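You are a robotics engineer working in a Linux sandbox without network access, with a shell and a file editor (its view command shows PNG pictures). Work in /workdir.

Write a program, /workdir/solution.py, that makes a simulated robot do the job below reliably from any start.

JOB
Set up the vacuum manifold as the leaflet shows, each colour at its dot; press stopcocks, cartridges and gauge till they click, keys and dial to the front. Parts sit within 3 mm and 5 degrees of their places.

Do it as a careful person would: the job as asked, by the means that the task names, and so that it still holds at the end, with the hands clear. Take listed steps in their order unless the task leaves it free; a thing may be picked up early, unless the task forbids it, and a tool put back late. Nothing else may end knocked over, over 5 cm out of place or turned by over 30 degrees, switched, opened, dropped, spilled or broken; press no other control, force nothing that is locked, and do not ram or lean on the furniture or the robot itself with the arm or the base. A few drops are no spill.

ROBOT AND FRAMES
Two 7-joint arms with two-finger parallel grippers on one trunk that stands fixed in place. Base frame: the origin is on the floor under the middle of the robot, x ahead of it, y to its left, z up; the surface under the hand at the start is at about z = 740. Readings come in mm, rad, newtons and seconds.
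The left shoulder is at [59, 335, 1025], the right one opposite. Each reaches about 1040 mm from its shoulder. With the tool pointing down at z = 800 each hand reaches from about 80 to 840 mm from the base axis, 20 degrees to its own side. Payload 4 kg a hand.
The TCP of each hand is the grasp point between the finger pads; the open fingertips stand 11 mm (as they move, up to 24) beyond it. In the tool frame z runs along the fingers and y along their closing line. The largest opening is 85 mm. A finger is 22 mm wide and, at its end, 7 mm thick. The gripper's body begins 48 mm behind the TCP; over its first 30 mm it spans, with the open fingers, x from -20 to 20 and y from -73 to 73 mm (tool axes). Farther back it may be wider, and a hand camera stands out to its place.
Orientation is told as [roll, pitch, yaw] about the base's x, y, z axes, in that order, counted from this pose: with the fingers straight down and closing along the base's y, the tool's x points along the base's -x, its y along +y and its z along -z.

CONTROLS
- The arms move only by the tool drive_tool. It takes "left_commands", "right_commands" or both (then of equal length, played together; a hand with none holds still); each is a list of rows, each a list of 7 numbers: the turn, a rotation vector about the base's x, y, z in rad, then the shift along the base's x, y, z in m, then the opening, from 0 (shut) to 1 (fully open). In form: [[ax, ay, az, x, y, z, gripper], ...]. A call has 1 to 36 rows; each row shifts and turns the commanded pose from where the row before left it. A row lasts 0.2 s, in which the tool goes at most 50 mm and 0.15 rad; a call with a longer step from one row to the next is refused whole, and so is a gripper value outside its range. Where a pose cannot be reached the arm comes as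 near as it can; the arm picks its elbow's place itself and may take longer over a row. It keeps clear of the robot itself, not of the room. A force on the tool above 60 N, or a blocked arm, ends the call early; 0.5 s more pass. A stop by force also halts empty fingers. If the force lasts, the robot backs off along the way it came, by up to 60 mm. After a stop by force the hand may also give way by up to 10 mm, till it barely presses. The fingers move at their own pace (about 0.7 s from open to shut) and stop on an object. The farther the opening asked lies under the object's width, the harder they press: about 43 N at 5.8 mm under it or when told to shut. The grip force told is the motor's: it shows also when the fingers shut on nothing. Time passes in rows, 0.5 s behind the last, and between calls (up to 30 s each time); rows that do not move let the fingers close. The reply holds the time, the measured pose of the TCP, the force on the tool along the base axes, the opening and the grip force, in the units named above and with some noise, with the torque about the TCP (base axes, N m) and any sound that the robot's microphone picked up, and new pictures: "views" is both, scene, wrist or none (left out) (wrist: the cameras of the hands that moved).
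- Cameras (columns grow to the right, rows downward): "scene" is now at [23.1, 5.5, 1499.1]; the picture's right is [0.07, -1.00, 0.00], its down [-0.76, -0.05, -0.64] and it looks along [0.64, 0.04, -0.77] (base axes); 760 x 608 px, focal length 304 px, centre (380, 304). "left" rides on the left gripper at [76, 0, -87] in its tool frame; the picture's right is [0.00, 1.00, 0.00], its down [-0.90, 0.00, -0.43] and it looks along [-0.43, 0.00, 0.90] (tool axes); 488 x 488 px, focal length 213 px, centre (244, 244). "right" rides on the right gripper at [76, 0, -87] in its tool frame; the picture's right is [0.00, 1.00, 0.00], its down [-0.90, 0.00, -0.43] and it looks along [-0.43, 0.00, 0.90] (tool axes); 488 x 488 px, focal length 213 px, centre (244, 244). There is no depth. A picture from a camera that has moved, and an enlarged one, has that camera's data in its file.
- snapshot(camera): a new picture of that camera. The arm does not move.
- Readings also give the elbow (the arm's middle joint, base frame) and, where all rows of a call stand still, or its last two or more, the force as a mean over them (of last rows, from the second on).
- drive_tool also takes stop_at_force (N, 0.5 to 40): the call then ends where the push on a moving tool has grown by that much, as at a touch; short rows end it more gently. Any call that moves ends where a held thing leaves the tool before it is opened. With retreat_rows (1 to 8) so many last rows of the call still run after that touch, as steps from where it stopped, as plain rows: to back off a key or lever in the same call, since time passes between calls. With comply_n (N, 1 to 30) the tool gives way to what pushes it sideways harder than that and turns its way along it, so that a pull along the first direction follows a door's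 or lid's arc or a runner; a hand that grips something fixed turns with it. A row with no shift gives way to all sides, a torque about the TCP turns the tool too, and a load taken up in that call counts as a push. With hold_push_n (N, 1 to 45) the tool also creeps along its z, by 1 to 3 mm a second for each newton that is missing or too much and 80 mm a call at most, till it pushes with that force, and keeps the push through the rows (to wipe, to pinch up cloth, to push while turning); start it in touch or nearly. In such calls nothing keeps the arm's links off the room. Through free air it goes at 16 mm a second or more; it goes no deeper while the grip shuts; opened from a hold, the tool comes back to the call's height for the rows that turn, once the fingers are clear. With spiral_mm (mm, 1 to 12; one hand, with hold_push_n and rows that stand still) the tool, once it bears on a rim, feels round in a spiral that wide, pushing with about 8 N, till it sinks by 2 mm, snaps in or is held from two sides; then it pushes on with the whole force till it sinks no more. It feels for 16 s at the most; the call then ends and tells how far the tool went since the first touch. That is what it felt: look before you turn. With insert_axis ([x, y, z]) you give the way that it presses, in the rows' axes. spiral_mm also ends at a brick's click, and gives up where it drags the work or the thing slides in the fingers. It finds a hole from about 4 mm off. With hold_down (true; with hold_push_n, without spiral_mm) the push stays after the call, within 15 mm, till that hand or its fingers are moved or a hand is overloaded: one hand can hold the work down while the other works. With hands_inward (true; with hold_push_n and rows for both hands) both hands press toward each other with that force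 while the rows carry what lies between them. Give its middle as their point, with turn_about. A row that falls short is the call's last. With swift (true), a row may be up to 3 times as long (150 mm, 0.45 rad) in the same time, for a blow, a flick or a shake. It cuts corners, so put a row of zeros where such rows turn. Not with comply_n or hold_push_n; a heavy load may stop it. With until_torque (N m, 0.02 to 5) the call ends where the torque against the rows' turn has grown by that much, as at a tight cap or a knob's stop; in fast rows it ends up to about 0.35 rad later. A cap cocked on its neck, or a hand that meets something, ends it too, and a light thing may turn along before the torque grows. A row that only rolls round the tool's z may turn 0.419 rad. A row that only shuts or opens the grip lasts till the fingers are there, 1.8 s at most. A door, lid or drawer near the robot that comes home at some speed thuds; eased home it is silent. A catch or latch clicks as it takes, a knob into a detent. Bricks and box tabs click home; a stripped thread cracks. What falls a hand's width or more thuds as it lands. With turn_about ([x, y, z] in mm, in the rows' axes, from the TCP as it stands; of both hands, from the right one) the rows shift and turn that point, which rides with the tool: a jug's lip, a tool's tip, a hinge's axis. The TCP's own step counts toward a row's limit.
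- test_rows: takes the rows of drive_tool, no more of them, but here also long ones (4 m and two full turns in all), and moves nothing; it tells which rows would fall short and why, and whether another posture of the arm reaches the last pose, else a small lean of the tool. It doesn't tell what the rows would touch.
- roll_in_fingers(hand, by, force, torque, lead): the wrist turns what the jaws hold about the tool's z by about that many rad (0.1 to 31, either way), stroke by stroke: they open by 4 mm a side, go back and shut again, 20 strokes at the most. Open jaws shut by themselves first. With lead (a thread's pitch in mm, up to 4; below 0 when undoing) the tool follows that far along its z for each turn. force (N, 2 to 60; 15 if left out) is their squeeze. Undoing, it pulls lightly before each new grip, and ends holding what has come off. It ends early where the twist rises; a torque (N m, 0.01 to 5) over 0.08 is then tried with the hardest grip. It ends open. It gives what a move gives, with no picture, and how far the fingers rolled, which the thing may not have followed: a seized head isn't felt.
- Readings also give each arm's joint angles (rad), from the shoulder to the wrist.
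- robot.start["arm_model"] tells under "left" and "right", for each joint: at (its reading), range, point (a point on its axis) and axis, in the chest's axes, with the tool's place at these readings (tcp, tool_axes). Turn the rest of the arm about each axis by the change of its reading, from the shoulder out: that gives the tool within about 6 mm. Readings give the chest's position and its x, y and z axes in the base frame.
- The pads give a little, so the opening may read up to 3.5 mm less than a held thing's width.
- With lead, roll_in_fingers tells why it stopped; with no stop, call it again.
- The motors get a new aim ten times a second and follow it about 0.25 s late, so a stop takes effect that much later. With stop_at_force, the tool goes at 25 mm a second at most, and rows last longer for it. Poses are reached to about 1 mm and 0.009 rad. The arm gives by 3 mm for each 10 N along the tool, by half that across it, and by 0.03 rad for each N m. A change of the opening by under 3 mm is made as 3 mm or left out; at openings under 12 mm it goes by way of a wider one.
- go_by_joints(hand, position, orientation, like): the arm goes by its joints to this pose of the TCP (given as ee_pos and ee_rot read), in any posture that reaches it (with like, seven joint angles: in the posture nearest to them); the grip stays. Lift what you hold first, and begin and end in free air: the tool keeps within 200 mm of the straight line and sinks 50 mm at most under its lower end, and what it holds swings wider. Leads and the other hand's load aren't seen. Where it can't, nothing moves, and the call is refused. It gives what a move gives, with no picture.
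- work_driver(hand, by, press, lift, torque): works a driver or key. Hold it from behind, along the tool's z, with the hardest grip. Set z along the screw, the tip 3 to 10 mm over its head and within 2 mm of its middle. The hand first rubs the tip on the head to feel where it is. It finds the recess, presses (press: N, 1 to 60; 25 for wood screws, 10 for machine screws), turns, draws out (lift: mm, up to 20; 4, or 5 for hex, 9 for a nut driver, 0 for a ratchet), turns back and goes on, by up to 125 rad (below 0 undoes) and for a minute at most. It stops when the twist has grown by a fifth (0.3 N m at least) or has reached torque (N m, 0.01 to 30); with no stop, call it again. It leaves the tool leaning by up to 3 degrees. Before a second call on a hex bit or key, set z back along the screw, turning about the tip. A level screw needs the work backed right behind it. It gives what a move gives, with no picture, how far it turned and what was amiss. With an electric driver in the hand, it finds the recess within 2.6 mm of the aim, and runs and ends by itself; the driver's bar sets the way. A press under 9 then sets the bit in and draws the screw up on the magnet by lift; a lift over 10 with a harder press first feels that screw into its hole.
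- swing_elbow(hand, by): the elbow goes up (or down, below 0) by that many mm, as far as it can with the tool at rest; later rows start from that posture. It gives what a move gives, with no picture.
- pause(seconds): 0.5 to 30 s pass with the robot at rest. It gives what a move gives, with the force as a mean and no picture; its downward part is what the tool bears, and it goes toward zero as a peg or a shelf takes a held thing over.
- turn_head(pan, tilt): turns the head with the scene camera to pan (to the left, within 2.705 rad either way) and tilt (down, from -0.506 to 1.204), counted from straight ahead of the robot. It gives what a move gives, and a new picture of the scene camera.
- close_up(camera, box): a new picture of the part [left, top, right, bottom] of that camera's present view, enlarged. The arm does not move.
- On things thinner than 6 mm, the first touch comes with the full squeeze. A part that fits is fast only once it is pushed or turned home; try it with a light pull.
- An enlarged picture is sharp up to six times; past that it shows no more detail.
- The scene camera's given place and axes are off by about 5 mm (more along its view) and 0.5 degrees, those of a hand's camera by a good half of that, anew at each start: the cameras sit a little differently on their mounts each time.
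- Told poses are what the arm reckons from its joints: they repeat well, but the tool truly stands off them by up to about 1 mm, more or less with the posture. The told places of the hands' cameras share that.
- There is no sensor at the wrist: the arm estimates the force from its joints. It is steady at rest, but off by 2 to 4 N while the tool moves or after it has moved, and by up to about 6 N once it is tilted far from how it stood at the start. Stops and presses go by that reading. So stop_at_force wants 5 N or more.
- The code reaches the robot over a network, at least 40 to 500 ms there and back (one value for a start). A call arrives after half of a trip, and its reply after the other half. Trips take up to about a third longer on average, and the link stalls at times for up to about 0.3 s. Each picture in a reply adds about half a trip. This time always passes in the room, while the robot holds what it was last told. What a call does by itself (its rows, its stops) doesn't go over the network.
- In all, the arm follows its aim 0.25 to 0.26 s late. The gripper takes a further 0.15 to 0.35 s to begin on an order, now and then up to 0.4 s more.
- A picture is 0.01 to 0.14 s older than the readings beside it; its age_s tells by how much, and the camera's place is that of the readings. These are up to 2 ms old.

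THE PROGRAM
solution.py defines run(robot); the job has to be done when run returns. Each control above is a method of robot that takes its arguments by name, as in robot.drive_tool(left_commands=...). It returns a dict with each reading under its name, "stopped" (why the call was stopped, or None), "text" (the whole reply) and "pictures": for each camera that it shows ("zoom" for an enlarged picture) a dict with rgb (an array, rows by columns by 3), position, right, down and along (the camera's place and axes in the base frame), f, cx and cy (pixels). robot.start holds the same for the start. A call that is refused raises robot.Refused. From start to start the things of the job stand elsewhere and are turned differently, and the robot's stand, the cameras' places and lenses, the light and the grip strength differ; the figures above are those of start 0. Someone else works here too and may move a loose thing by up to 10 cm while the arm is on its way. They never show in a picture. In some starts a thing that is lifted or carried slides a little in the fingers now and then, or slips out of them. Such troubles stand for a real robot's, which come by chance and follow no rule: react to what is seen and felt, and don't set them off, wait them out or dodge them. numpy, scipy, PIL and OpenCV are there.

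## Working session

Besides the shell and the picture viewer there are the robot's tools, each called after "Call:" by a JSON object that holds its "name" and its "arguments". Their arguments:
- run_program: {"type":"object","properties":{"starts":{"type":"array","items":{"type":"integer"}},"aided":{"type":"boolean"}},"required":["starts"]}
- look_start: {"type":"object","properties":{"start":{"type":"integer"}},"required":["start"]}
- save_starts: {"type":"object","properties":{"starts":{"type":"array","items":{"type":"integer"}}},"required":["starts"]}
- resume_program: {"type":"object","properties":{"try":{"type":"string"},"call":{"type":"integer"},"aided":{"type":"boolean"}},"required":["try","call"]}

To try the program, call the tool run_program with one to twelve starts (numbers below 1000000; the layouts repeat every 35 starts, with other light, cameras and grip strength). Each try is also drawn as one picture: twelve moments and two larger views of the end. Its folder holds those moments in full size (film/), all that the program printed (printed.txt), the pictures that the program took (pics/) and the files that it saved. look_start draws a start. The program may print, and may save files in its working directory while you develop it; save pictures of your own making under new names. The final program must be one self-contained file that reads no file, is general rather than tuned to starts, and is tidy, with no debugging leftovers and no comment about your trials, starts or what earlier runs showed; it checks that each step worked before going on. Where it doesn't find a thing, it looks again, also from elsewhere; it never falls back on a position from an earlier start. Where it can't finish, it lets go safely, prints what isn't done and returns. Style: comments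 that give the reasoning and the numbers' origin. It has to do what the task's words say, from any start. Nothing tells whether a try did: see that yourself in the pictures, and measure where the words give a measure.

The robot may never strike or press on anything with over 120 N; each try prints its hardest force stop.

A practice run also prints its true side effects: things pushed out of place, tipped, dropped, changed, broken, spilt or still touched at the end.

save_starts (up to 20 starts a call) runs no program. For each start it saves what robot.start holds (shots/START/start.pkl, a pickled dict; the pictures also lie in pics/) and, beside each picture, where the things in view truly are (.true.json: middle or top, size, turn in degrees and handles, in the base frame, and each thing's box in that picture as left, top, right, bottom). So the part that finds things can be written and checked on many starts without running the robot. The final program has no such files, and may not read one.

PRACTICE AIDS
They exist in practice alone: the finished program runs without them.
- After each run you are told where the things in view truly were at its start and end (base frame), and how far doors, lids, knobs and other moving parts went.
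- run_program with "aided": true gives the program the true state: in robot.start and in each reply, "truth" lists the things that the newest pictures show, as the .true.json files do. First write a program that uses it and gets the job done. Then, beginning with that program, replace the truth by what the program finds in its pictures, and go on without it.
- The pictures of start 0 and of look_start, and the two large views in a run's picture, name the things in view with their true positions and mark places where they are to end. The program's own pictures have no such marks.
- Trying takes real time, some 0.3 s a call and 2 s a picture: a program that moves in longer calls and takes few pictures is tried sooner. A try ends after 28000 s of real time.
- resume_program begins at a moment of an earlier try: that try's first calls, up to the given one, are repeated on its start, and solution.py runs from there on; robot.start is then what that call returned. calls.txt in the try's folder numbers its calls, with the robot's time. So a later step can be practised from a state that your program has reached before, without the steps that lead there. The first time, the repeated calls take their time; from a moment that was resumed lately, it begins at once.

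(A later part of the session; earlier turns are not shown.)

View /workdir/runs/002_start0/pics/007_zoom.png

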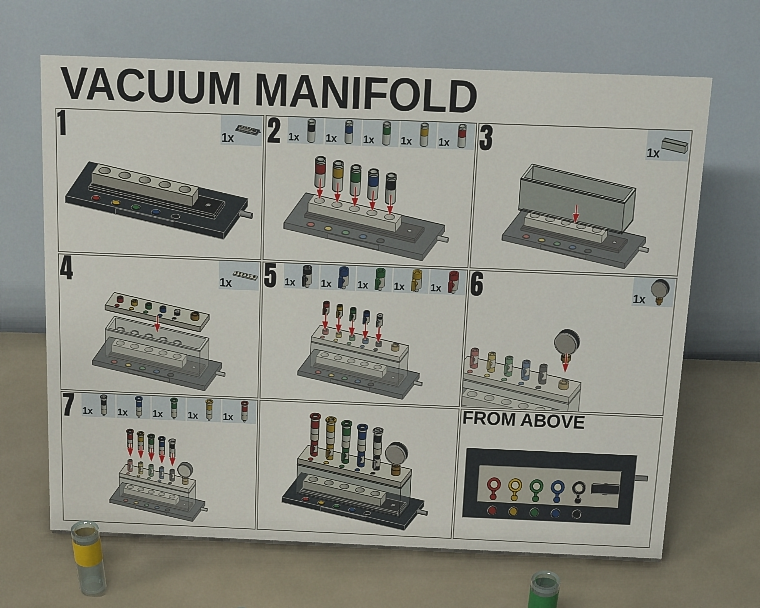

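View /workdir/runs/002_start0/pics/008_zoom.png

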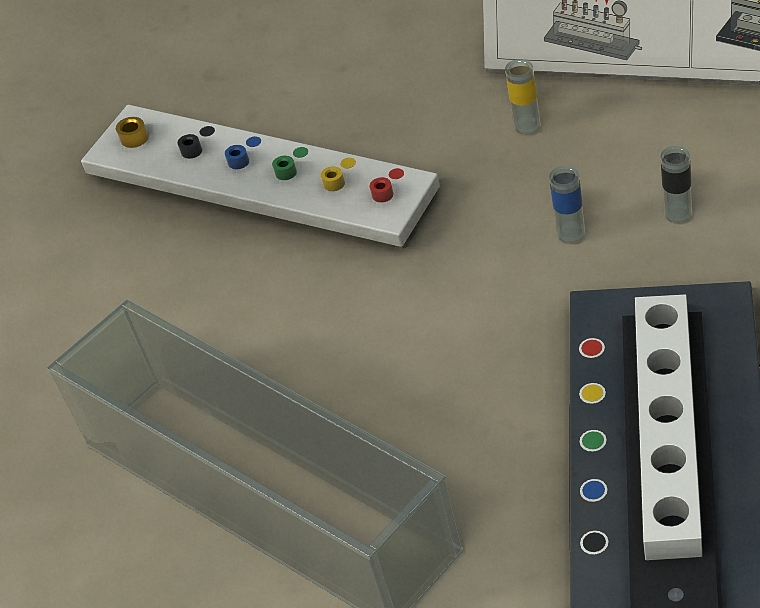

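View /workdir/runs/002_start0/pics/009_zoom.png

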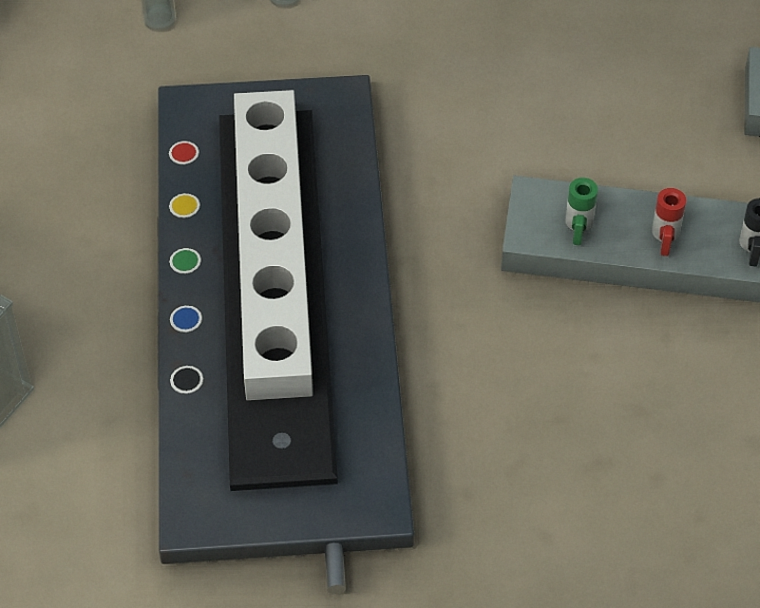

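View /workdir/runs/002_start0/pics/010_zoom.png

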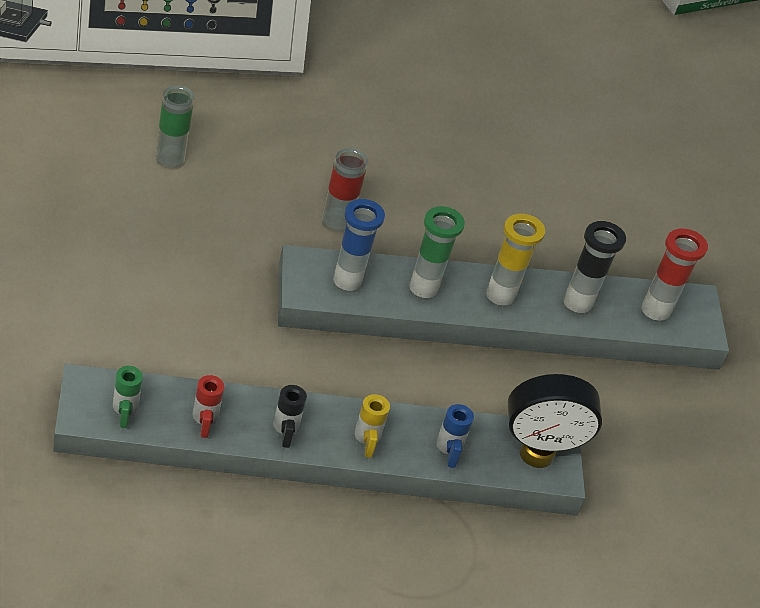

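View /workdir/runs/002_start0/film.png

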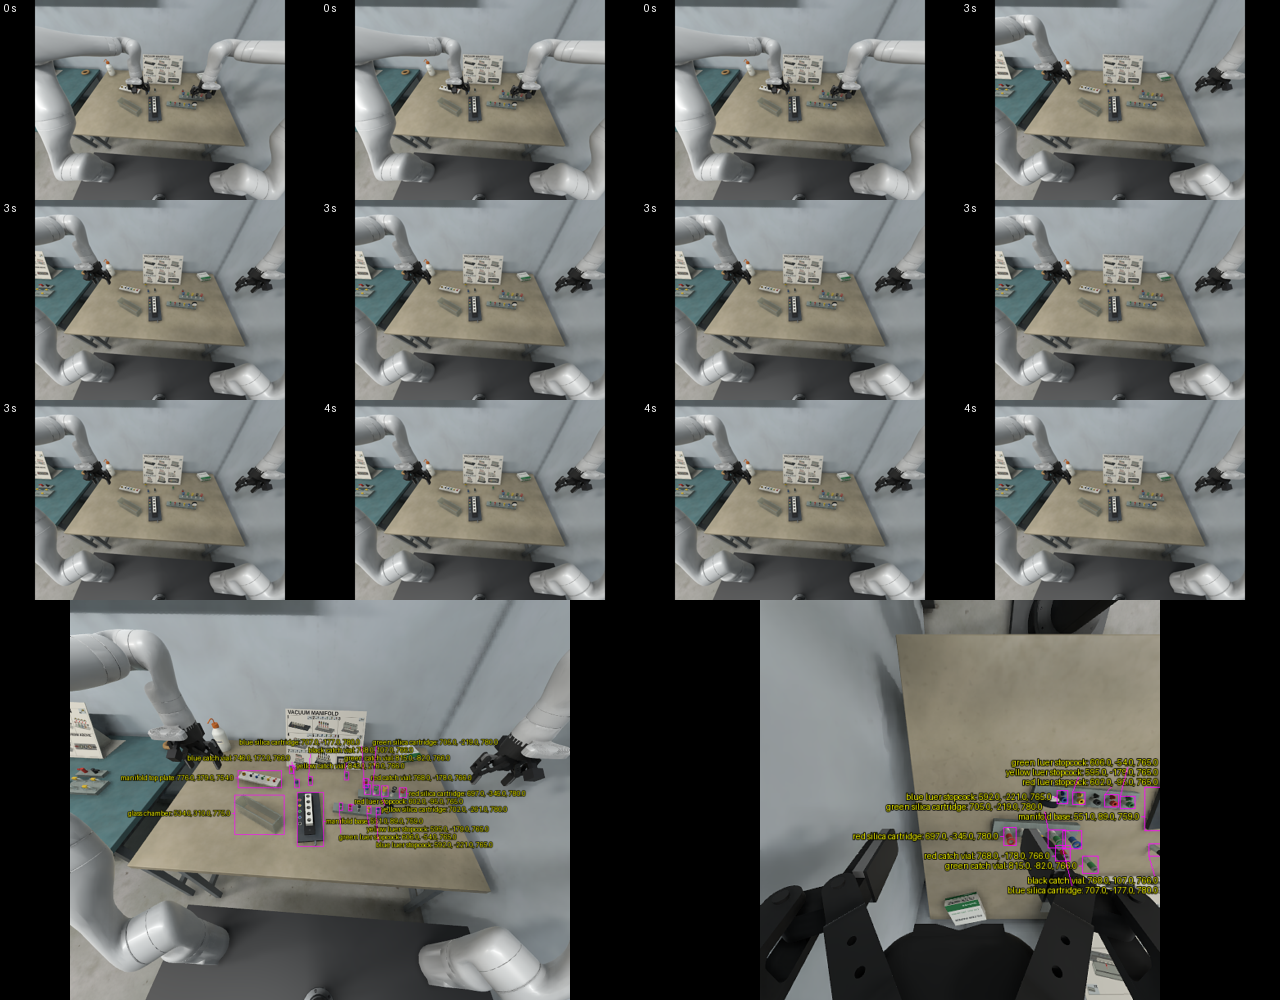

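```bash
cd /workdir; cat > /tmp/mont.py <<'EOF'
import pickle,sys,numpy as np
from PIL import Image
def mont(starts,name):
    ims=[]
    for s in starts:
        d=pickle.load(open(f'shots/{s}/start.pkl','rb'))
        ims.append(d['pictures']['scene']['rgb'][100:480,80:680])
    rows=[np.hstack(ims[i:i+3]) for i in range(0,len(ims),3)]
    Image.fromarray(np.vstack(rows)).save(name)
mont(range(1,10),'/tmp/m1.png');mont(range(10,19),'/tmp/m2.png')
EOF
python3 /tmp/mont.py
python3 - <<'EOF'
import json,pickle
for s in range(20):
    t=json.load(open(f'/workdir/shots/{s}/pics/000_scene.true.json'))['things']
    d=pickle.load(open(f'/workdir/shots/{s}/start.pkl','rb'))
    print(s,len(t),d['left_ee_pos'],d['right_ee_pos'],d['head pan, tilt'],d['pictures']['scene']['position'],d['pictures']['scene']['f'],d['pictures']['left']['f'],d['chest position'])
    for x in t:
        if 'stopcock' in x['name'] and 'red' not in x['name']: continue
        if 'cartridge' in x['name'] and 'red' not in x['name']: continue
        print('    ',x['name'],x['centre'],x['size'],x['yaw'],x['foot_top_z'])
EOF
```

```text
0 16 [513.1, 177.8, 983.4] [490.6, -233.8, 993.5] [0.07, 0.873] [  23.1    5.5 1499.1] 304.0 212.7 [0.0, -0.1, 1024.8]
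     manifold base [551.0, 89.0, 759.0] [290.0, 110.0, 39.0] -172.0 [740.0, 779.0]
     red catch vial [768.0, -178.0, 766.0] [18.0, 18.0, 52.0] -8.0 [740.0, 792.0]
     yellow catch vial [843.0, 216.0, 766.0] [18.0, 18.0, 52.0] -2.0 [740.0, 792.0]
     green catch vial [815.0, -82.0, 766.0] [18.0, 18.0, 52.0] -72.0 [740.0, 792.0]
     blue catch vial [746.0, 172.0, 766.0] [18.0, 18.0, 52.0] -84.0 [740.0, 792.0]
     black catch vial [768.0, 107.0, 766.0] [18.0, 18.0, 52.0] 121.0 [740.0, 792.0]
     glass chamber [534.0, 310.0, 775.0] [226.0, 58.0, 70.0] -118.0 [740.0, 810.0]
     manifold top plate [776.0, 379.0, 754.0] [226.0, 58.0, 28.0] 77.0 [740.0, 768.0]
     red luer stopcock [602.0, -95.0, 765.0] [14.0, 24.0, 32.0] -95.0 [748.0, 781.0]
     red silica cartridge [697.0, -345.0, 780.0] [21.0, 20.0, 62.0] -94.0 [748.0, 811.0]
1 16 [504.5, 200.8, 1044.6] [489.7, -235.7, 1068.7] [0.112, 0.853] [  23.8    9.  1500.7] 293.4 212.7 [-0.1, 0.0, 1024.7]
     manifold base [438.0, 102.0, 759.0] [290.0, 110.0, 39.0] 2.0 [740.0, 779.0]
     red catch vial [709.0, 159.0, 766.0] [18.0, 18.0, 52.0] -130.0 [740.0, 792.0]
     yellow catch vial [755.0, 98.0, 766.0] [18.0, 18.0, 52.0] -12.0 [740.0, 792.0]
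     green catch vial [580.0, 246.0, 766.0] [18.0, 18.0, 52.0] -110.0 [740.0, 792.0]
     blue catch vial [562.0, -40.0, 766.0] [18.0, 18.0, 52.0] 173.0 [740.0, 792.0]
     black catch vial [624.0, 112.0, 766.0] [18.0, 18.0, 52.0] 109.0 [740.0, 792.0]
     glass chamber [529.0, 348.0, 775.0] [226.0, 58.0, 70.0] -170.0 [740.0, 810.0]
     manifold top plate [528.0, 532.0, 754.0] [226.0, 58.0, 28.0] -159.0 [740.0, 768.0]
     red luer stopcock [458.0, -134.0, 765.0] [14.0, 24.0, 32.0] -112.0 [748.0, 781.0]
     red silica cartridge [649.0, -266.0, 780.0] [21.0, 20.0, 62.0] -92.0 [748.0, 811.0]
2 16 [558.4, 286.2, 985.3] [433.1, -154.8, 1084.8] [0.063, 0.935] [  19.5    4.7 1494.3] 302.3 212.7 [-0.0, 0.2, 1024.9]
     manifold base [505.0, 147.0, 759.0] [290.0, 110.0, 39.0] 170.0 [740.0, 779.0]
     red catch vial [826.0, -83.0, 766.0] [18.0, 18.0, 52.0] 5.0 [740.0, 792.0]
     yellow catch vial [688.0, 62.0, 766.0] [18.0, 18.0, 52.0] -55.0 [740.0, 792.0]
     green catch vial [729.0, 72.0, 766.0] [18.0, 18.0, 52.0] -12.0 [740.0, 792.0]
     blue catch vial [767.0, 120.0, 766.0] [18.0, 18.0, 52.0] -83.0 [740.0, 792.0]
     black catch vial [815.0, 35.0, 766.0] [18.0, 18.0, 52.0] 51.0 [740.0, 792.0]
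     glass chamber [450.0, 312.0, 775.0] [226.0, 58.0, 70.0] 175.0 [740.0, 810.0]
     manifold top plate [743.0, 364.0, 754.0] [226.0, 58.0, 28.0] -72.0 [740.0, 768.0]
     red luer stopcock [633.0, -97.0, 765.0] [14.0, 24.0, 32.0] -83.0 [748.0, 781.0]
     red silica cartridge [768.0, -294.0, 780.0] [21.0, 20.0, 62.0] -82.0 [748.0, 811.0]
3 16 [486.6, 395.7, 1062.1] [374.3, -36.4, 1018.3] [0.269, 0.874] [  20.4   21.  1499.1] 340.1 212.7 [-0.1, -0.1, 1024.9]
     manifold base [662.0, 209.0, 759.0] [290.0, 110.0, 39.0] -94.0 [740.0, 779.0]
     red catch vial [782.0, 310.0, 766.0] [18.0, 18.0, 52.0] 153.0 [740.0, 792.0]
     yellow catch vial [792.0, -15.0, 766.0] [18.0, 18.0, 52.0] 132.0 [740.0, 792.0]
     green catch vial [691.0, -290.0, 766.0] [18.0, 18.0, 52.0] 162.0 [740.0, 792.0]
     blue catch vial [800.0, 367.0, 766.0] [18.0, 18.0, 52.0] 141.0 [740.0, 792.0]
     black catch vial [557.0, 299.0, 766.0] [18.0, 18.0, 52.0] -99.0 [740.0, 792.0]
     glass chamber [471.0, 540.0, 775.0] [226.0, 58.0, 70.0] -123.0 [740.0, 810.0]
     manifold top plate [628.0, 524.0, 754.0] [226.0, 58.0, 28.0] -84.0 [740.0, 768.0]
     red luer stopcock [540.0, 11.0, 765.0] [14.0, 24.0, 32.0] -88.0 [748.0, 781.0]
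     red silica cartridge [678.0, -219.0, 780.0] [21.0, 20.0, 62.0] -82.0 [748.0, 811.0]
4 16 [445.9, 311.1, 1068.8] [533.3, -102.8, 1021.7] [0.162, 0.86] [  22.8   12.9 1500.1] 369.0 212.7 [-0.1, 0.0, 1024.8]
     manifold base [662.0, 186.0, 759.0] [290.0, 110.0, 39.0] -95.0 [740.0, 779.0]
     red catch vial [919.0, -55.0, 766.0] [18.0, 18.0, 52.0] -98.0 [740.0, 792.0]
     yellow catch vial [798.0, 254.0, 766.0] [18.0, 18.0, 52.0] -178.0 [740.0, 792.0]
     green catch vial [757.0, 63.0, 766.0] [18.0, 18.0, 52.0] -58.0 [740.0, 792.0]
     blue catch vial [554.0, 233.0, 766.0] [18.0, 18.0, 52.0] -39.0 [740.0, 792.0]
     black catch vial [786.0, 340.0, 766.0] [18.0, 18.0, 52.0] 155.0 [740.0, 792.0]
     glass chamber [508.0, 390.0, 775.0] [226.0, 58.0, 70.0] 113.0 [740.0, 810.0]
     manifold top plate [745.0, 506.0, 754.0] [226.0, 58.0, 28.0] -77.0 [740.0, 768.0]
     red luer stopcock [537.0, -60.0, 765.0] [14.0, 24.0, 32.0] -62.0 [748.0, 781.0]
     red silica cartridge [708.0, -205.0, 780.0] [21.0, 20.0, 62.0] -95.0 [748.0, 811.0]
5 16 [482.0, 251.1, 1001.3] [433.9, -151.7, 1065.7] [0.094, 0.906] [  21.1    7.3 1496.6] 362.3 212.7 [-0.1, 0.1, 1024.8]
     manifold base [515.0, 92.0, 759.0] [290.0, 110.0, 39.0] -105.0 [740.0, 779.0]
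     red catch vial [729.0, 136.0, 766.0] [18.0, 18.0, 52.0] -17.0 [740.0, 792.0]
     yellow catch vial [545.0, 437.0, 766.0] [18.0, 18.0, 52.0] 88.0 [740.0, 792.0]
     green catch vial [797.0, 17.0, 766.0] [18.0, 18.0, 52.0] 82.0 [740.0, 792.0]
     blue catch vial [664.0, 395.0, 766.0] [18.0, 18.0, 52.0] -162.0 [740.0, 792.0]
     black catch vial [737.0, 200.0, 766.0] [18.0, 18.0, 52.0] -24.0 [740.0, 792.0]
     glass chamber [547.0, 313.0, 775.0] [226.0, 58.0, 70.0] -170.0 [740.0, 810.0]
     manifold top plate [728.0, 345.0, 754.0] [226.0, 58.0, 28.0] -91.0 [740.0, 768.0]
     red luer stopcock [507.0, -202.0, 765.0] [14.0, 24.0, 32.0] -68.0 [748.0, 781.0]
     red silica cartridge [678.0, -315.0, 780.0] [21.0, 20.0, 62.0] -100.0 [748.0, 811.0]
6 16 [476.9, 261.8, 1053.4] [486.3, -243.5, 1026.6] [0.192, 1.011] [  13.6   13.5 1488.8] 387.4 212.7 [0.0, -0.0, 1025.1]
     manifold base [612.0, 131.0, 759.0] [290.0, 110.0, 39.0] -87.0 [740.0, 779.0]
     red catch vial [515.0, 73.0, 766.0] [18.0, 18.0, 52.0] 63.0 [740.0, 792.0]
     yellow catch vial [626.0, 346.0, 766.0] [18.0, 18.0, 52.0] -140.0 [740.0, 792.0]
     green catch vial [771.0, -66.0, 766.0] [18.0, 18.0, 52.0] -16.0 [740.0, 792.0]
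     blue catch vial [730.0, 211.0, 766.0] [18.0, 18.0, 52.0] 135.0 [740.0, 792.0]
     black catch vial [729.0, 70.0, 766.0] [18.0, 18.0, 52.0] 159.0 [740.0, 792.0]
     glass chamber [478.0, 483.0, 775.0] [226.0, 58.0, 70.0] -77.0 [740.0, 810.0]
     manifold top plate [686.0, 519.0, 754.0] [226.0, 58.0, 28.0] 44.0 [740.0, 768.0]
     red luer stopcock [487.0, -130.0, 765.0] [14.0, 24.0, 32.0] -76.0 [748.0, 781.0]
     red silica cartridge [715.0, -268.0, 780.0] [21.0, 20.0, 62.0] -86.0 [748.0, 811.0]
7 16 [439.6, 134.1, 1067.0] [484.2, -247.2, 1030.7] [0.131, 0.955] [  17.8    9.7 1492.9] 309.1 212.7 [0.1, -0.0, 1025.0]
     manifold base [490.0, 95.0, 759.0] [290.0, 110.0, 39.0] 151.0 [740.0, 779.0]
     red catch vial [721.0, 23.0, 766.0] [18.0, 18.0, 52.0] -121.0 [740.0, 792.0]
     yellow catch vial [805.0, 58.0, 766.0] [18.0, 18.0, 52.0] -124.0 [740.0, 792.0]
     green catch vial [771.0, -30.0, 766.0] [18.0, 18.0, 52.0] -173.0 [740.0, 792.0]
     blue catch vial [726.0, 241.0, 766.0] [18.0, 18.0, 52.0] -90.0 [740.0, 792.0]
     black catch vial [767.0, 264.0, 766.0] [18.0, 18.0, 52.0] -163.0 [740.0, 792.0]
     glass chamber [546.0, 381.0, 775.0] [226.0, 58.0, 70.0] -62.0 [740.0, 810.0]
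     manifold top plate [762.0, 453.0, 754.0] [226.0, 58.0, 28.0] -2.0 [740.0, 768.0]
     red luer stopcock [566.0, -186.0, 765.0] [14.0, 24.0, 32.0] -108.0 [748.0, 781.0]
     red silica cartridge [713.0, -320.0, 780.0] [21.0, 20.0, 62.0] -74.0 [748.0, 811.0]
8 16 [503.2, 205.9, 1038.1] [441.8, -127.1, 1087.2] [0.255, 0.99] [  13.9   18.2 1490.3] 392.6 212.7 [0.1, 0.1, 1024.9]
     manifold base [454.0, 194.0, 759.0] [290.0, 110.0, 39.0] 169.0 [740.0, 779.0]
     red catch vial [730.0, 114.0, 766.0] [18.0, 18.0, 52.0] 107.0 [740.0, 792.0]
     yellow catch vial [702.0, 152.0, 766.0] [18.0, 18.0, 52.0] 110.0 [740.0, 792.0]
     green catch vial [692.0, 290.0, 766.0] [18.0, 18.0, 52.0] 169.0 [740.0, 792.0]
     blue catch vial [677.0, 18.0, 766.0] [18.0, 18.0, 52.0] -108.0 [740.0, 792.0]
     black catch vial [713.0, -34.0, 766.0] [18.0, 18.0, 52.0] -150.0 [740.0, 792.0]
     glass chamber [441.0, 464.0, 775.0] [226.0, 58.0, 70.0] -53.0 [740.0, 810.0]
     manifold top plate [687.0, 598.0, 754.0] [226.0, 58.0, 28.0] 123.0 [740.0, 768.0]
     red luer stopcock [411.0, -62.0, 765.0] [14.0, 24.0, 32.0] -80.0 [748.0, 781.0]
     red silica cartridge [571.0, -139.0, 780.0] [21.0, 20.0, 62.0] -75.0 [748.0, 811.0]
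9 16 [498.0, 218.8, 1060.3] [485.6, -244.5, 1053.0] [0.154, 0.785] [  26.9   12.9 1506.4] 330.2 212.7 [-0.1, 0.0, 1024.7]
     manifold base [646.0, 90.0, 759.0] [290.0, 110.0, 39.0] -96.0 [740.0, 779.0]
     red catch vial [779.0, 24.0, 766.0] [18.0, 18.0, 52.0] -148.0 [740.0, 792.0]
     yellow catch vial [784.0, -63.0, 766.0] [18.0, 18.0, 52.0] -72.0 [740.0, 792.0]
     green catch vial [491.0, 120.0, 766.0] [18.0, 18.0, 52.0] -46.0 [740.0, 792.0]
     blue catch vial [774.0, 186.0, 766.0] [18.0, 18.0, 52.0] -152.0 [740.0, 792.0]
     black catch vial [758.0, 95.0, 766.0] [18.0, 18.0, 52.0] 158.0 [740.0, 792.0]
     glass chamber [571.0, 412.0, 775.0] [226.0, 58.0, 70.0] -66.0 [740.0, 810.0]
     manifold top plate [849.0, 309.0, 754.0] [226.0, 58.0, 28.0] -86.0 [740.0, 768.0]
     red luer stopcock [565.0, -165.0, 765.0] [14.0, 24.0, 32.0] -77.0 [748.0, 781.0]
     red silica cartridge [680.0, -345.0, 780.0] [21.0, 20.0, 62.0] -90.0 [748.0, 811.0]
10 16 [496.2, 222.2, 1066.0] [502.3, -207.6, 1058.6] [0.258, 0.946] [  16.4   19.2 1493.5] 287.5 212.7 [-0.0, -0.1, 1025.0]
     manifold base [584.0, 136.0, 759.0] [290.0, 110.0, 39.0] -92.0 [740.0, 779.0]
     red catch vial [627.0, 357.0, 766.0] [18.0, 18.0, 52.0] 52.0 [740.0, 792.0]
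     yellow catch vial [742.0, -24.0, 766.0] [18.0, 18.0, 52.0] -106.0 [740.0, 792.0]
     green catch vial [773.0, 237.0, 766.0] [18.0, 18.0, 52.0] 122.0 [740.0, 792.0]
     blue catch vial [764.0, -140.0, 766.0] [18.0, 18.0, 52.0] 170.0 [740.0, 792.0]
     black catch vial [468.0, 67.0, 766.0] [18.0, 18.0, 52.0] 101.0 [740.0, 792.0]
     glass chamber [366.0, 449.0, 775.0] [226.0, 58.0, 70.0] -163.0 [740.0, 810.0]
     manifold top plate [774.0, 417.0, 754.0] [226.0, 58.0, 28.0] 150.0 [740.0, 768.0]
     red luer stopcock [437.0, -95.0, 765.0] [14.0, 24.0, 32.0] -105.0 [748.0, 781.0]
     red silica cartridge [580.0, -249.0, 780.0] [21.0, 20.0, 62.0] -82.0 [748.0, 811.0]
11 16 [484.5, 246.0, 1024.3] [512.3, -181.5, 985.1] [0.209, 1.084] [   8.4   13.7 1483.8] 366.9 212.7 [0.1, -0.0, 1024.7]
     manifold base [548.0, 179.0, 759.0] [290.0, 110.0, 39.0] -90.0 [740.0, 779.0]
     red catch vial [782.0, 18.0, 766.0] [18.0, 18.0, 52.0] 173.0 [740.0, 792.0]
     yellow catch vial [672.0, 162.0, 766.0] [18.0, 18.0, 52.0] 40.0 [740.0, 792.0]
     green catch vial [721.0, 219.0, 766.0] [18.0, 18.0, 52.0] -110.0 [740.0, 792.0]
     blue catch vial [750.0, 59.0, 766.0] [18.0, 18.0, 52.0] 116.0 [740.0, 792.0]
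     black catch vial [421.0, 51.0, 766.0] [18.0, 18.0, 52.0] 170.0 [740.0, 792.0]
     glass chamber [499.0, 465.0, 775.0] [226.0, 58.0, 70.0] 111.0 [740.0, 810.0]
     manifold top plate [721.0, 445.0, 754.0] [226.0, 58.0, 28.0] 94.0 [740.0, 768.0]
     red luer stopcock [444.0, -62.0, 765.0] [14.0, 24.0, 32.0] -98.0 [748.0, 781.0]
     red silica cartridge [621.0, -246.0, 780.0] [21.0, 20.0, 62.0] -82.0 [748.0, 811.0]
12 16 [466.6, 279.5, 1008.3] [501.7, -206.7, 1058.4] [0.176, 0.965] [  16.6   13.  1492.1] 370.1 212.7 [0.0, 0.0, 1024.9]
     manifold base [516.0, 101.0, 759.0] [290.0, 110.0, 39.0] 171.0 [740.0, 779.0]
     red catch vial [589.0, 225.0, 766.0] [18.0, 18.0, 52.0] 103.0 [740.0, 792.0]
     yellow catch vial [498.0, 257.0, 766.0] [18.0, 18.0, 52.0] 52.0 [740.0, 792.0]
     green catch vial [762.0, -26.0, 766.0] [18.0, 18.0, 52.0] 165.0 [740.0, 792.0]
     blue catch vial [453.0, 240.0, 766.0] [18.0, 18.0, 52.0] -56.0 [740.0, 792.0]
     black catch vial [715.0, 297.0, 766.0] [18.0, 18.0, 52.0] 98.0 [740.0, 792.0]
     glass chamber [445.0, 404.0, 775.0] [226.0, 58.0, 70.0] -108.0 [740.0, 810.0]
     manifold top plate [588.0, 501.0, 754.0] [226.0, 58.0, 28.0] 98.0 [740.0, 768.0]
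     red luer stopcock [532.0, -101.0, 765.0] [14.0, 24.0, 32.0] -95.0 [748.0, 781.0]
     red silica cartridge [666.0, -198.0, 780.0] [21.0, 20.0, 62.0] -75.0 [748.0, 811.0]
13 16 [466.9, 278.8, 1068.1] [530.2, -120.5, 1001.9] [0.22, 0.953] [  16.8   16.3 1493. ] 375.6 212.7 [-0.1, -0.1, 1024.8]
     manifold base [369.0, 123.0, 759.0] [290.0, 110.0, 39.0] -170.0 [740.0, 779.0]
     red catch vial [678.0, 61.0, 766.0] [18.0, 18.0, 52.0] 23.0 [740.0, 792.0]
     yellow catch vial [614.0, 80.0, 766.0] [18.0, 18.0, 52.0] 6.0 [740.0, 792.0]
     green catch vial [735.0, -173.0, 766.0] [18.0, 18.0, 52.0] 76.0 [740.0, 792.0]
     blue catch vial [642.0, 313.0, 766.0] [18.0, 18.0, 52.0] 16.0 [740.0, 792.0]
     black catch vial [556.0, 143.0, 766.0] [18.0, 18.0, 52.0] -73.0 [740.0, 792.0]
     glass chamber [421.0, 375.0, 775.0] [226.0, 58.0, 70.0] -39.0 [740.0, 810.0]
     manifold top plate [632.0, 472.0, 754.0] [226.0, 58.0, 28.0] -65.0 [740.0, 768.0]
     red luer stopcock [480.0, -102.0, 765.0] [14.0, 24.0, 32.0] -66.0 [748.0, 781.0]
     red silica cartridge [629.0, -264.0, 780.0] [21.0, 20.0, 62.0] -92.0 [748.0, 811.0]
14 16 [456.0, 295.3, 1074.5] [453.1, -77.1, 1080.6] [0.421, 0.948] [  12.4   30.6 1493.5] 360.9 212.7 [-0.0, -0.1, 1024.8]
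     manifold base [490.0, 239.0, 759.0] [290.0, 110.0, 39.0] 167.0 [740.0, 779.0]
     red catch vial [710.0, -25.0, 766.0] [18.0, 18.0, 52.0] -50.0 [740.0, 792.0]
     yellow catch vial [716.0, 124.0, 766.0] [18.0, 18.0, 52.0] 73.0 [740.0, 792.0]
     green catch vial [679.0, -124.0, 766.0] [18.0, 18.0, 52.0] -165.0 [740.0, 792.0]
     blue catch vial [790.0, 475.0, 766.0] [18.0, 18.0, 52.0] 66.0 [740.0, 792.0]
     black catch vial [635.0, 67.0, 766.0] [18.0, 18.0, 52.0] -52.0 [740.0, 792.0]
     glass chamber [495.0, 543.0, 775.0] [226.0, 58.0, 70.0] 108.0 [740.0, 810.0]
     manifold top plate [642.0, 501.0, 754.0] [226.0, 58.0, 28.0] -97.0 [740.0, 768.0]
     red luer stopcock [423.0, -59.0, 765.0] [14.0, 24.0, 32.0] -63.0 [748.0, 781.0]
     red silica cartridge [606.0, -168.0, 780.0] [21.0, 20.0, 62.0] -85.0 [748.0, 811.0]
15 16 [515.7, 170.8, 1007.9] [484.0, -247.7, 1079.4] [0.148, 0.988] [  15.6   10.6 1490.5] 288.0 212.7 [-0.1, -0.2, 1024.7]
     manifold base [424.0, 139.0, 759.0] [290.0, 110.0, 39.0] -9.0 [740.0, 779.0]
     red catch vial [361.0, -168.0, 766.0] [18.0, 18.0, 52.0] -1.0 [740.0, 792.0]
     yellow catch vial [670.0, 57.0, 766.0] [18.0, 18.0, 52.0] -38.0 [740.0, 792.0]
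     green catch vial [557.0, -51.0, 766.0] [18.0, 18.0, 52.0] 124.0 [740.0, 792.0]
     blue catch vial [378.0, 11.0, 766.0] [18.0, 18.0, 52.0] -54.0 [740.0, 792.0]
     black catch vial [777.0, -250.0, 766.0] [18.0, 18.0, 52.0] -43.0 [740.0, 792.0]
     glass chamber [516.0, 487.0, 775.0] [226.0, 58.0, 70.0] 87.0 [740.0, 810.0]
     manifold top plate [672.0, 474.0, 754.0] [226.0, 58.0, 28.0] 141.0 [740.0, 768.0]
     red luer stopcock [563.0, -169.0, 765.0] [14.0, 24.0, 32.0] -90.0 [748.0, 781.0]
     red silica cartridge [674.0, -233.0, 780.0] [21.0, 20.0, 62.0] -82.0 [748.0, 811.0]
16 16 [513.4, 178.5, 1003.7] [521.2, -151.9, 1014.9] [0.127, 0.951] [  18.     9.4 1493.2] 386.5 212.7 [-0.1, -0.0, 1024.8]
     manifold base [463.0, 112.0, 759.0] [290.0, 110.0, 39.0] 164.0 [740.0, 779.0]
     red catch vial [647.0, 69.0, 766.0] [18.0, 18.0, 52.0] -145.0 [740.0, 792.0]
     yellow catch vial [610.0, 323.0, 766.0] [18.0, 18.0, 52.0] -124.0 [740.0, 792.0]
     green catch vial [643.0, 273.0, 766.0] [18.0, 18.0, 52.0] 1.0 [740.0, 792.0]
     blue catch vial [703.0, 97.0, 766.0] [18.0, 18.0, 52.0] 53.0 [740.0, 792.0]
     black catch vial [567.0, 300.0, 766.0] [18.0, 18.0, 52.0] -95.0 [740.0, 792.0]
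     glass chamber [416.0, 325.0, 775.0] [226.0, 58.0, 70.0] -8.0 [740.0, 810.0]
     manifold top plate [765.0, 455.0, 754.0] [226.0, 58.0, 28.0] 129.0 [740.0, 768.0]
     red luer stopcock [471.0, -90.0, 765.0] [14.0, 24.0, 32.0] -63.0 [748.0, 781.0]
     red silica cartridge [720.0, -209.0, 780.0] [21.0, 20.0, 62.0] -96.0 [748.0, 811.0]
17 16 [423.7, 179.7, 1078.4] [435.6, -146.6, 1062.3] [0.047, 0.979] [  16.9    3.4 1491.2] 323.0 212.7 [-0.2, -0.1, 1024.9]
     manifold base [422.0, 64.0, 759.0] [290.0, 110.0, 39.0] 170.0 [740.0, 779.0]
     red catch vial [453.0, -73.0, 766.0] [18.0, 18.0, 52.0] 100.0 [740.0, 792.0]
     yellow catch vial [522.0, 209.0, 766.0] [18.0, 18.0, 52.0] 73.0 [740.0, 792.0]
     green catch vial [801.0, -222.0, 766.0] [18.0, 18.0, 52.0] -88.0 [740.0, 792.0]
     blue catch vial [660.0, 229.0, 766.0] [18.0, 18.0, 52.0] -127.0 [740.0, 792.0]
     black catch vial [733.0, 113.0, 766.0] [18.0, 18.0, 52.0] -151.0 [740.0, 792.0]
     glass chamber [411.0, 285.0, 775.0] [226.0, 58.0, 70.0] 89.0 [740.0, 810.0]
     manifold top plate [676.0, 422.0, 754.0] [226.0, 58.0, 28.0] 22.0 [740.0, 768.0]
     red luer stopcock [531.0, -128.0, 765.0] [14.0, 24.0, 32.0] -85.0 [748.0, 781.0]
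     red silica cartridge [623.0, -272.0, 780.0] [21.0, 20.0, 62.0] -90.0 [748.0, 811.0]
18 16 [528.9, 223.9, 989.5] [521.9, -149.4, 992.0] [0.288, 0.883] [  19.4   22.4 1498.4] 352.7 212.7 [0.1, -0.1, 1024.7]
     manifold base [654.0, 180.0, 759.0] [290.0, 110.0, 39.0] -89.0 [740.0, 779.0]
     red catch vial [619.0, 374.0, 766.0] [18.0, 18.0, 52.0] -45.0 [740.0, 792.0]
     yellow catch vial [635.0, 427.0, 766.0] [18.0, 18.0, 52.0] -5.0 [740.0, 792.0]
     green catch vial [479.0, -7.0, 766.0] [18.0, 18.0, 52.0] 91.0 [740.0, 792.0]
     blue catch vial [559.0, 147.0, 766.0] [18.0, 18.0, 52.0] -43.0 [740.0, 792.0]
     black catch vial [859.0, 88.0, 766.0] [18.0, 18.0, 52.0] -136.0 [740.0, 792.0]
     glass chamber [563.0, 526.0, 775.0] [226.0, 58.0, 70.0] 91.0 [740.0, 810.0]
     manifold top plate [791.0, 501.0, 754.0] [226.0, 58.0, 28.0] -81.0 [740.0, 768.0]
     red luer stopcock [613.0, -72.0, 765.0] [14.0, 24.0, 32.0] -86.0 [748.0, 781.0]
     red silica cartridge [750.0, -222.0, 780.0] [21.0, 20.0, 62.0] -88.0 [748.0, 811.0]
19 16 [484.6, 245.3, 1072.7] [452.5, -80.8, 1057.1] [0.286, 1.004] [  12.4   20.1 1489.3] 341.9 212.7 [0.3, 0.0, 1024.9]
     manifold base [430.0, 237.0, 759.0] [290.0, 110.0, 39.0] 100.0 [740.0, 779.0]
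     red catch vial [733.0, 10.0, 766.0] [18.0, 18.0, 52.0] -178.0 [740.0, 792.0]
     yellow catch vial [593.0, 481.0, 766.0] [18.0, 18.0, 52.0] 16.0 [740.0, 792.0]
     green catch vial [361.0, 7.0, 766.0] [18.0, 18.0, 52.0] -48.0 [740.0, 792.0]
     blue catch vial [620.0, 268.0, 766.0] [18.0, 18.0, 52.0] -5.0 [740.0, 792.0]
     black catch vial [680.0, 36.0, 766.0] [18.0, 18.0, 52.0] 52.0 [740.0, 792.0]
     glass chamber [464.0, 539.0, 775.0] [226.0, 58.0, 70.0] -47.0 [740.0, 810.0]
     manifold top plate [688.0, 495.0, 754.0] [226.0, 58.0, 28.0] 97.0 [740.0, 768.0]
     red luer stopcock [537.0, -72.0, 765.0] [14.0, 24.0, 32.0] -88.0 [748.0, 781.0]
     red silica cartridge [661.0, -217.0, 780.0] [21.0, 20.0, 62.0] -81.0 [748.0, 811.0]
```

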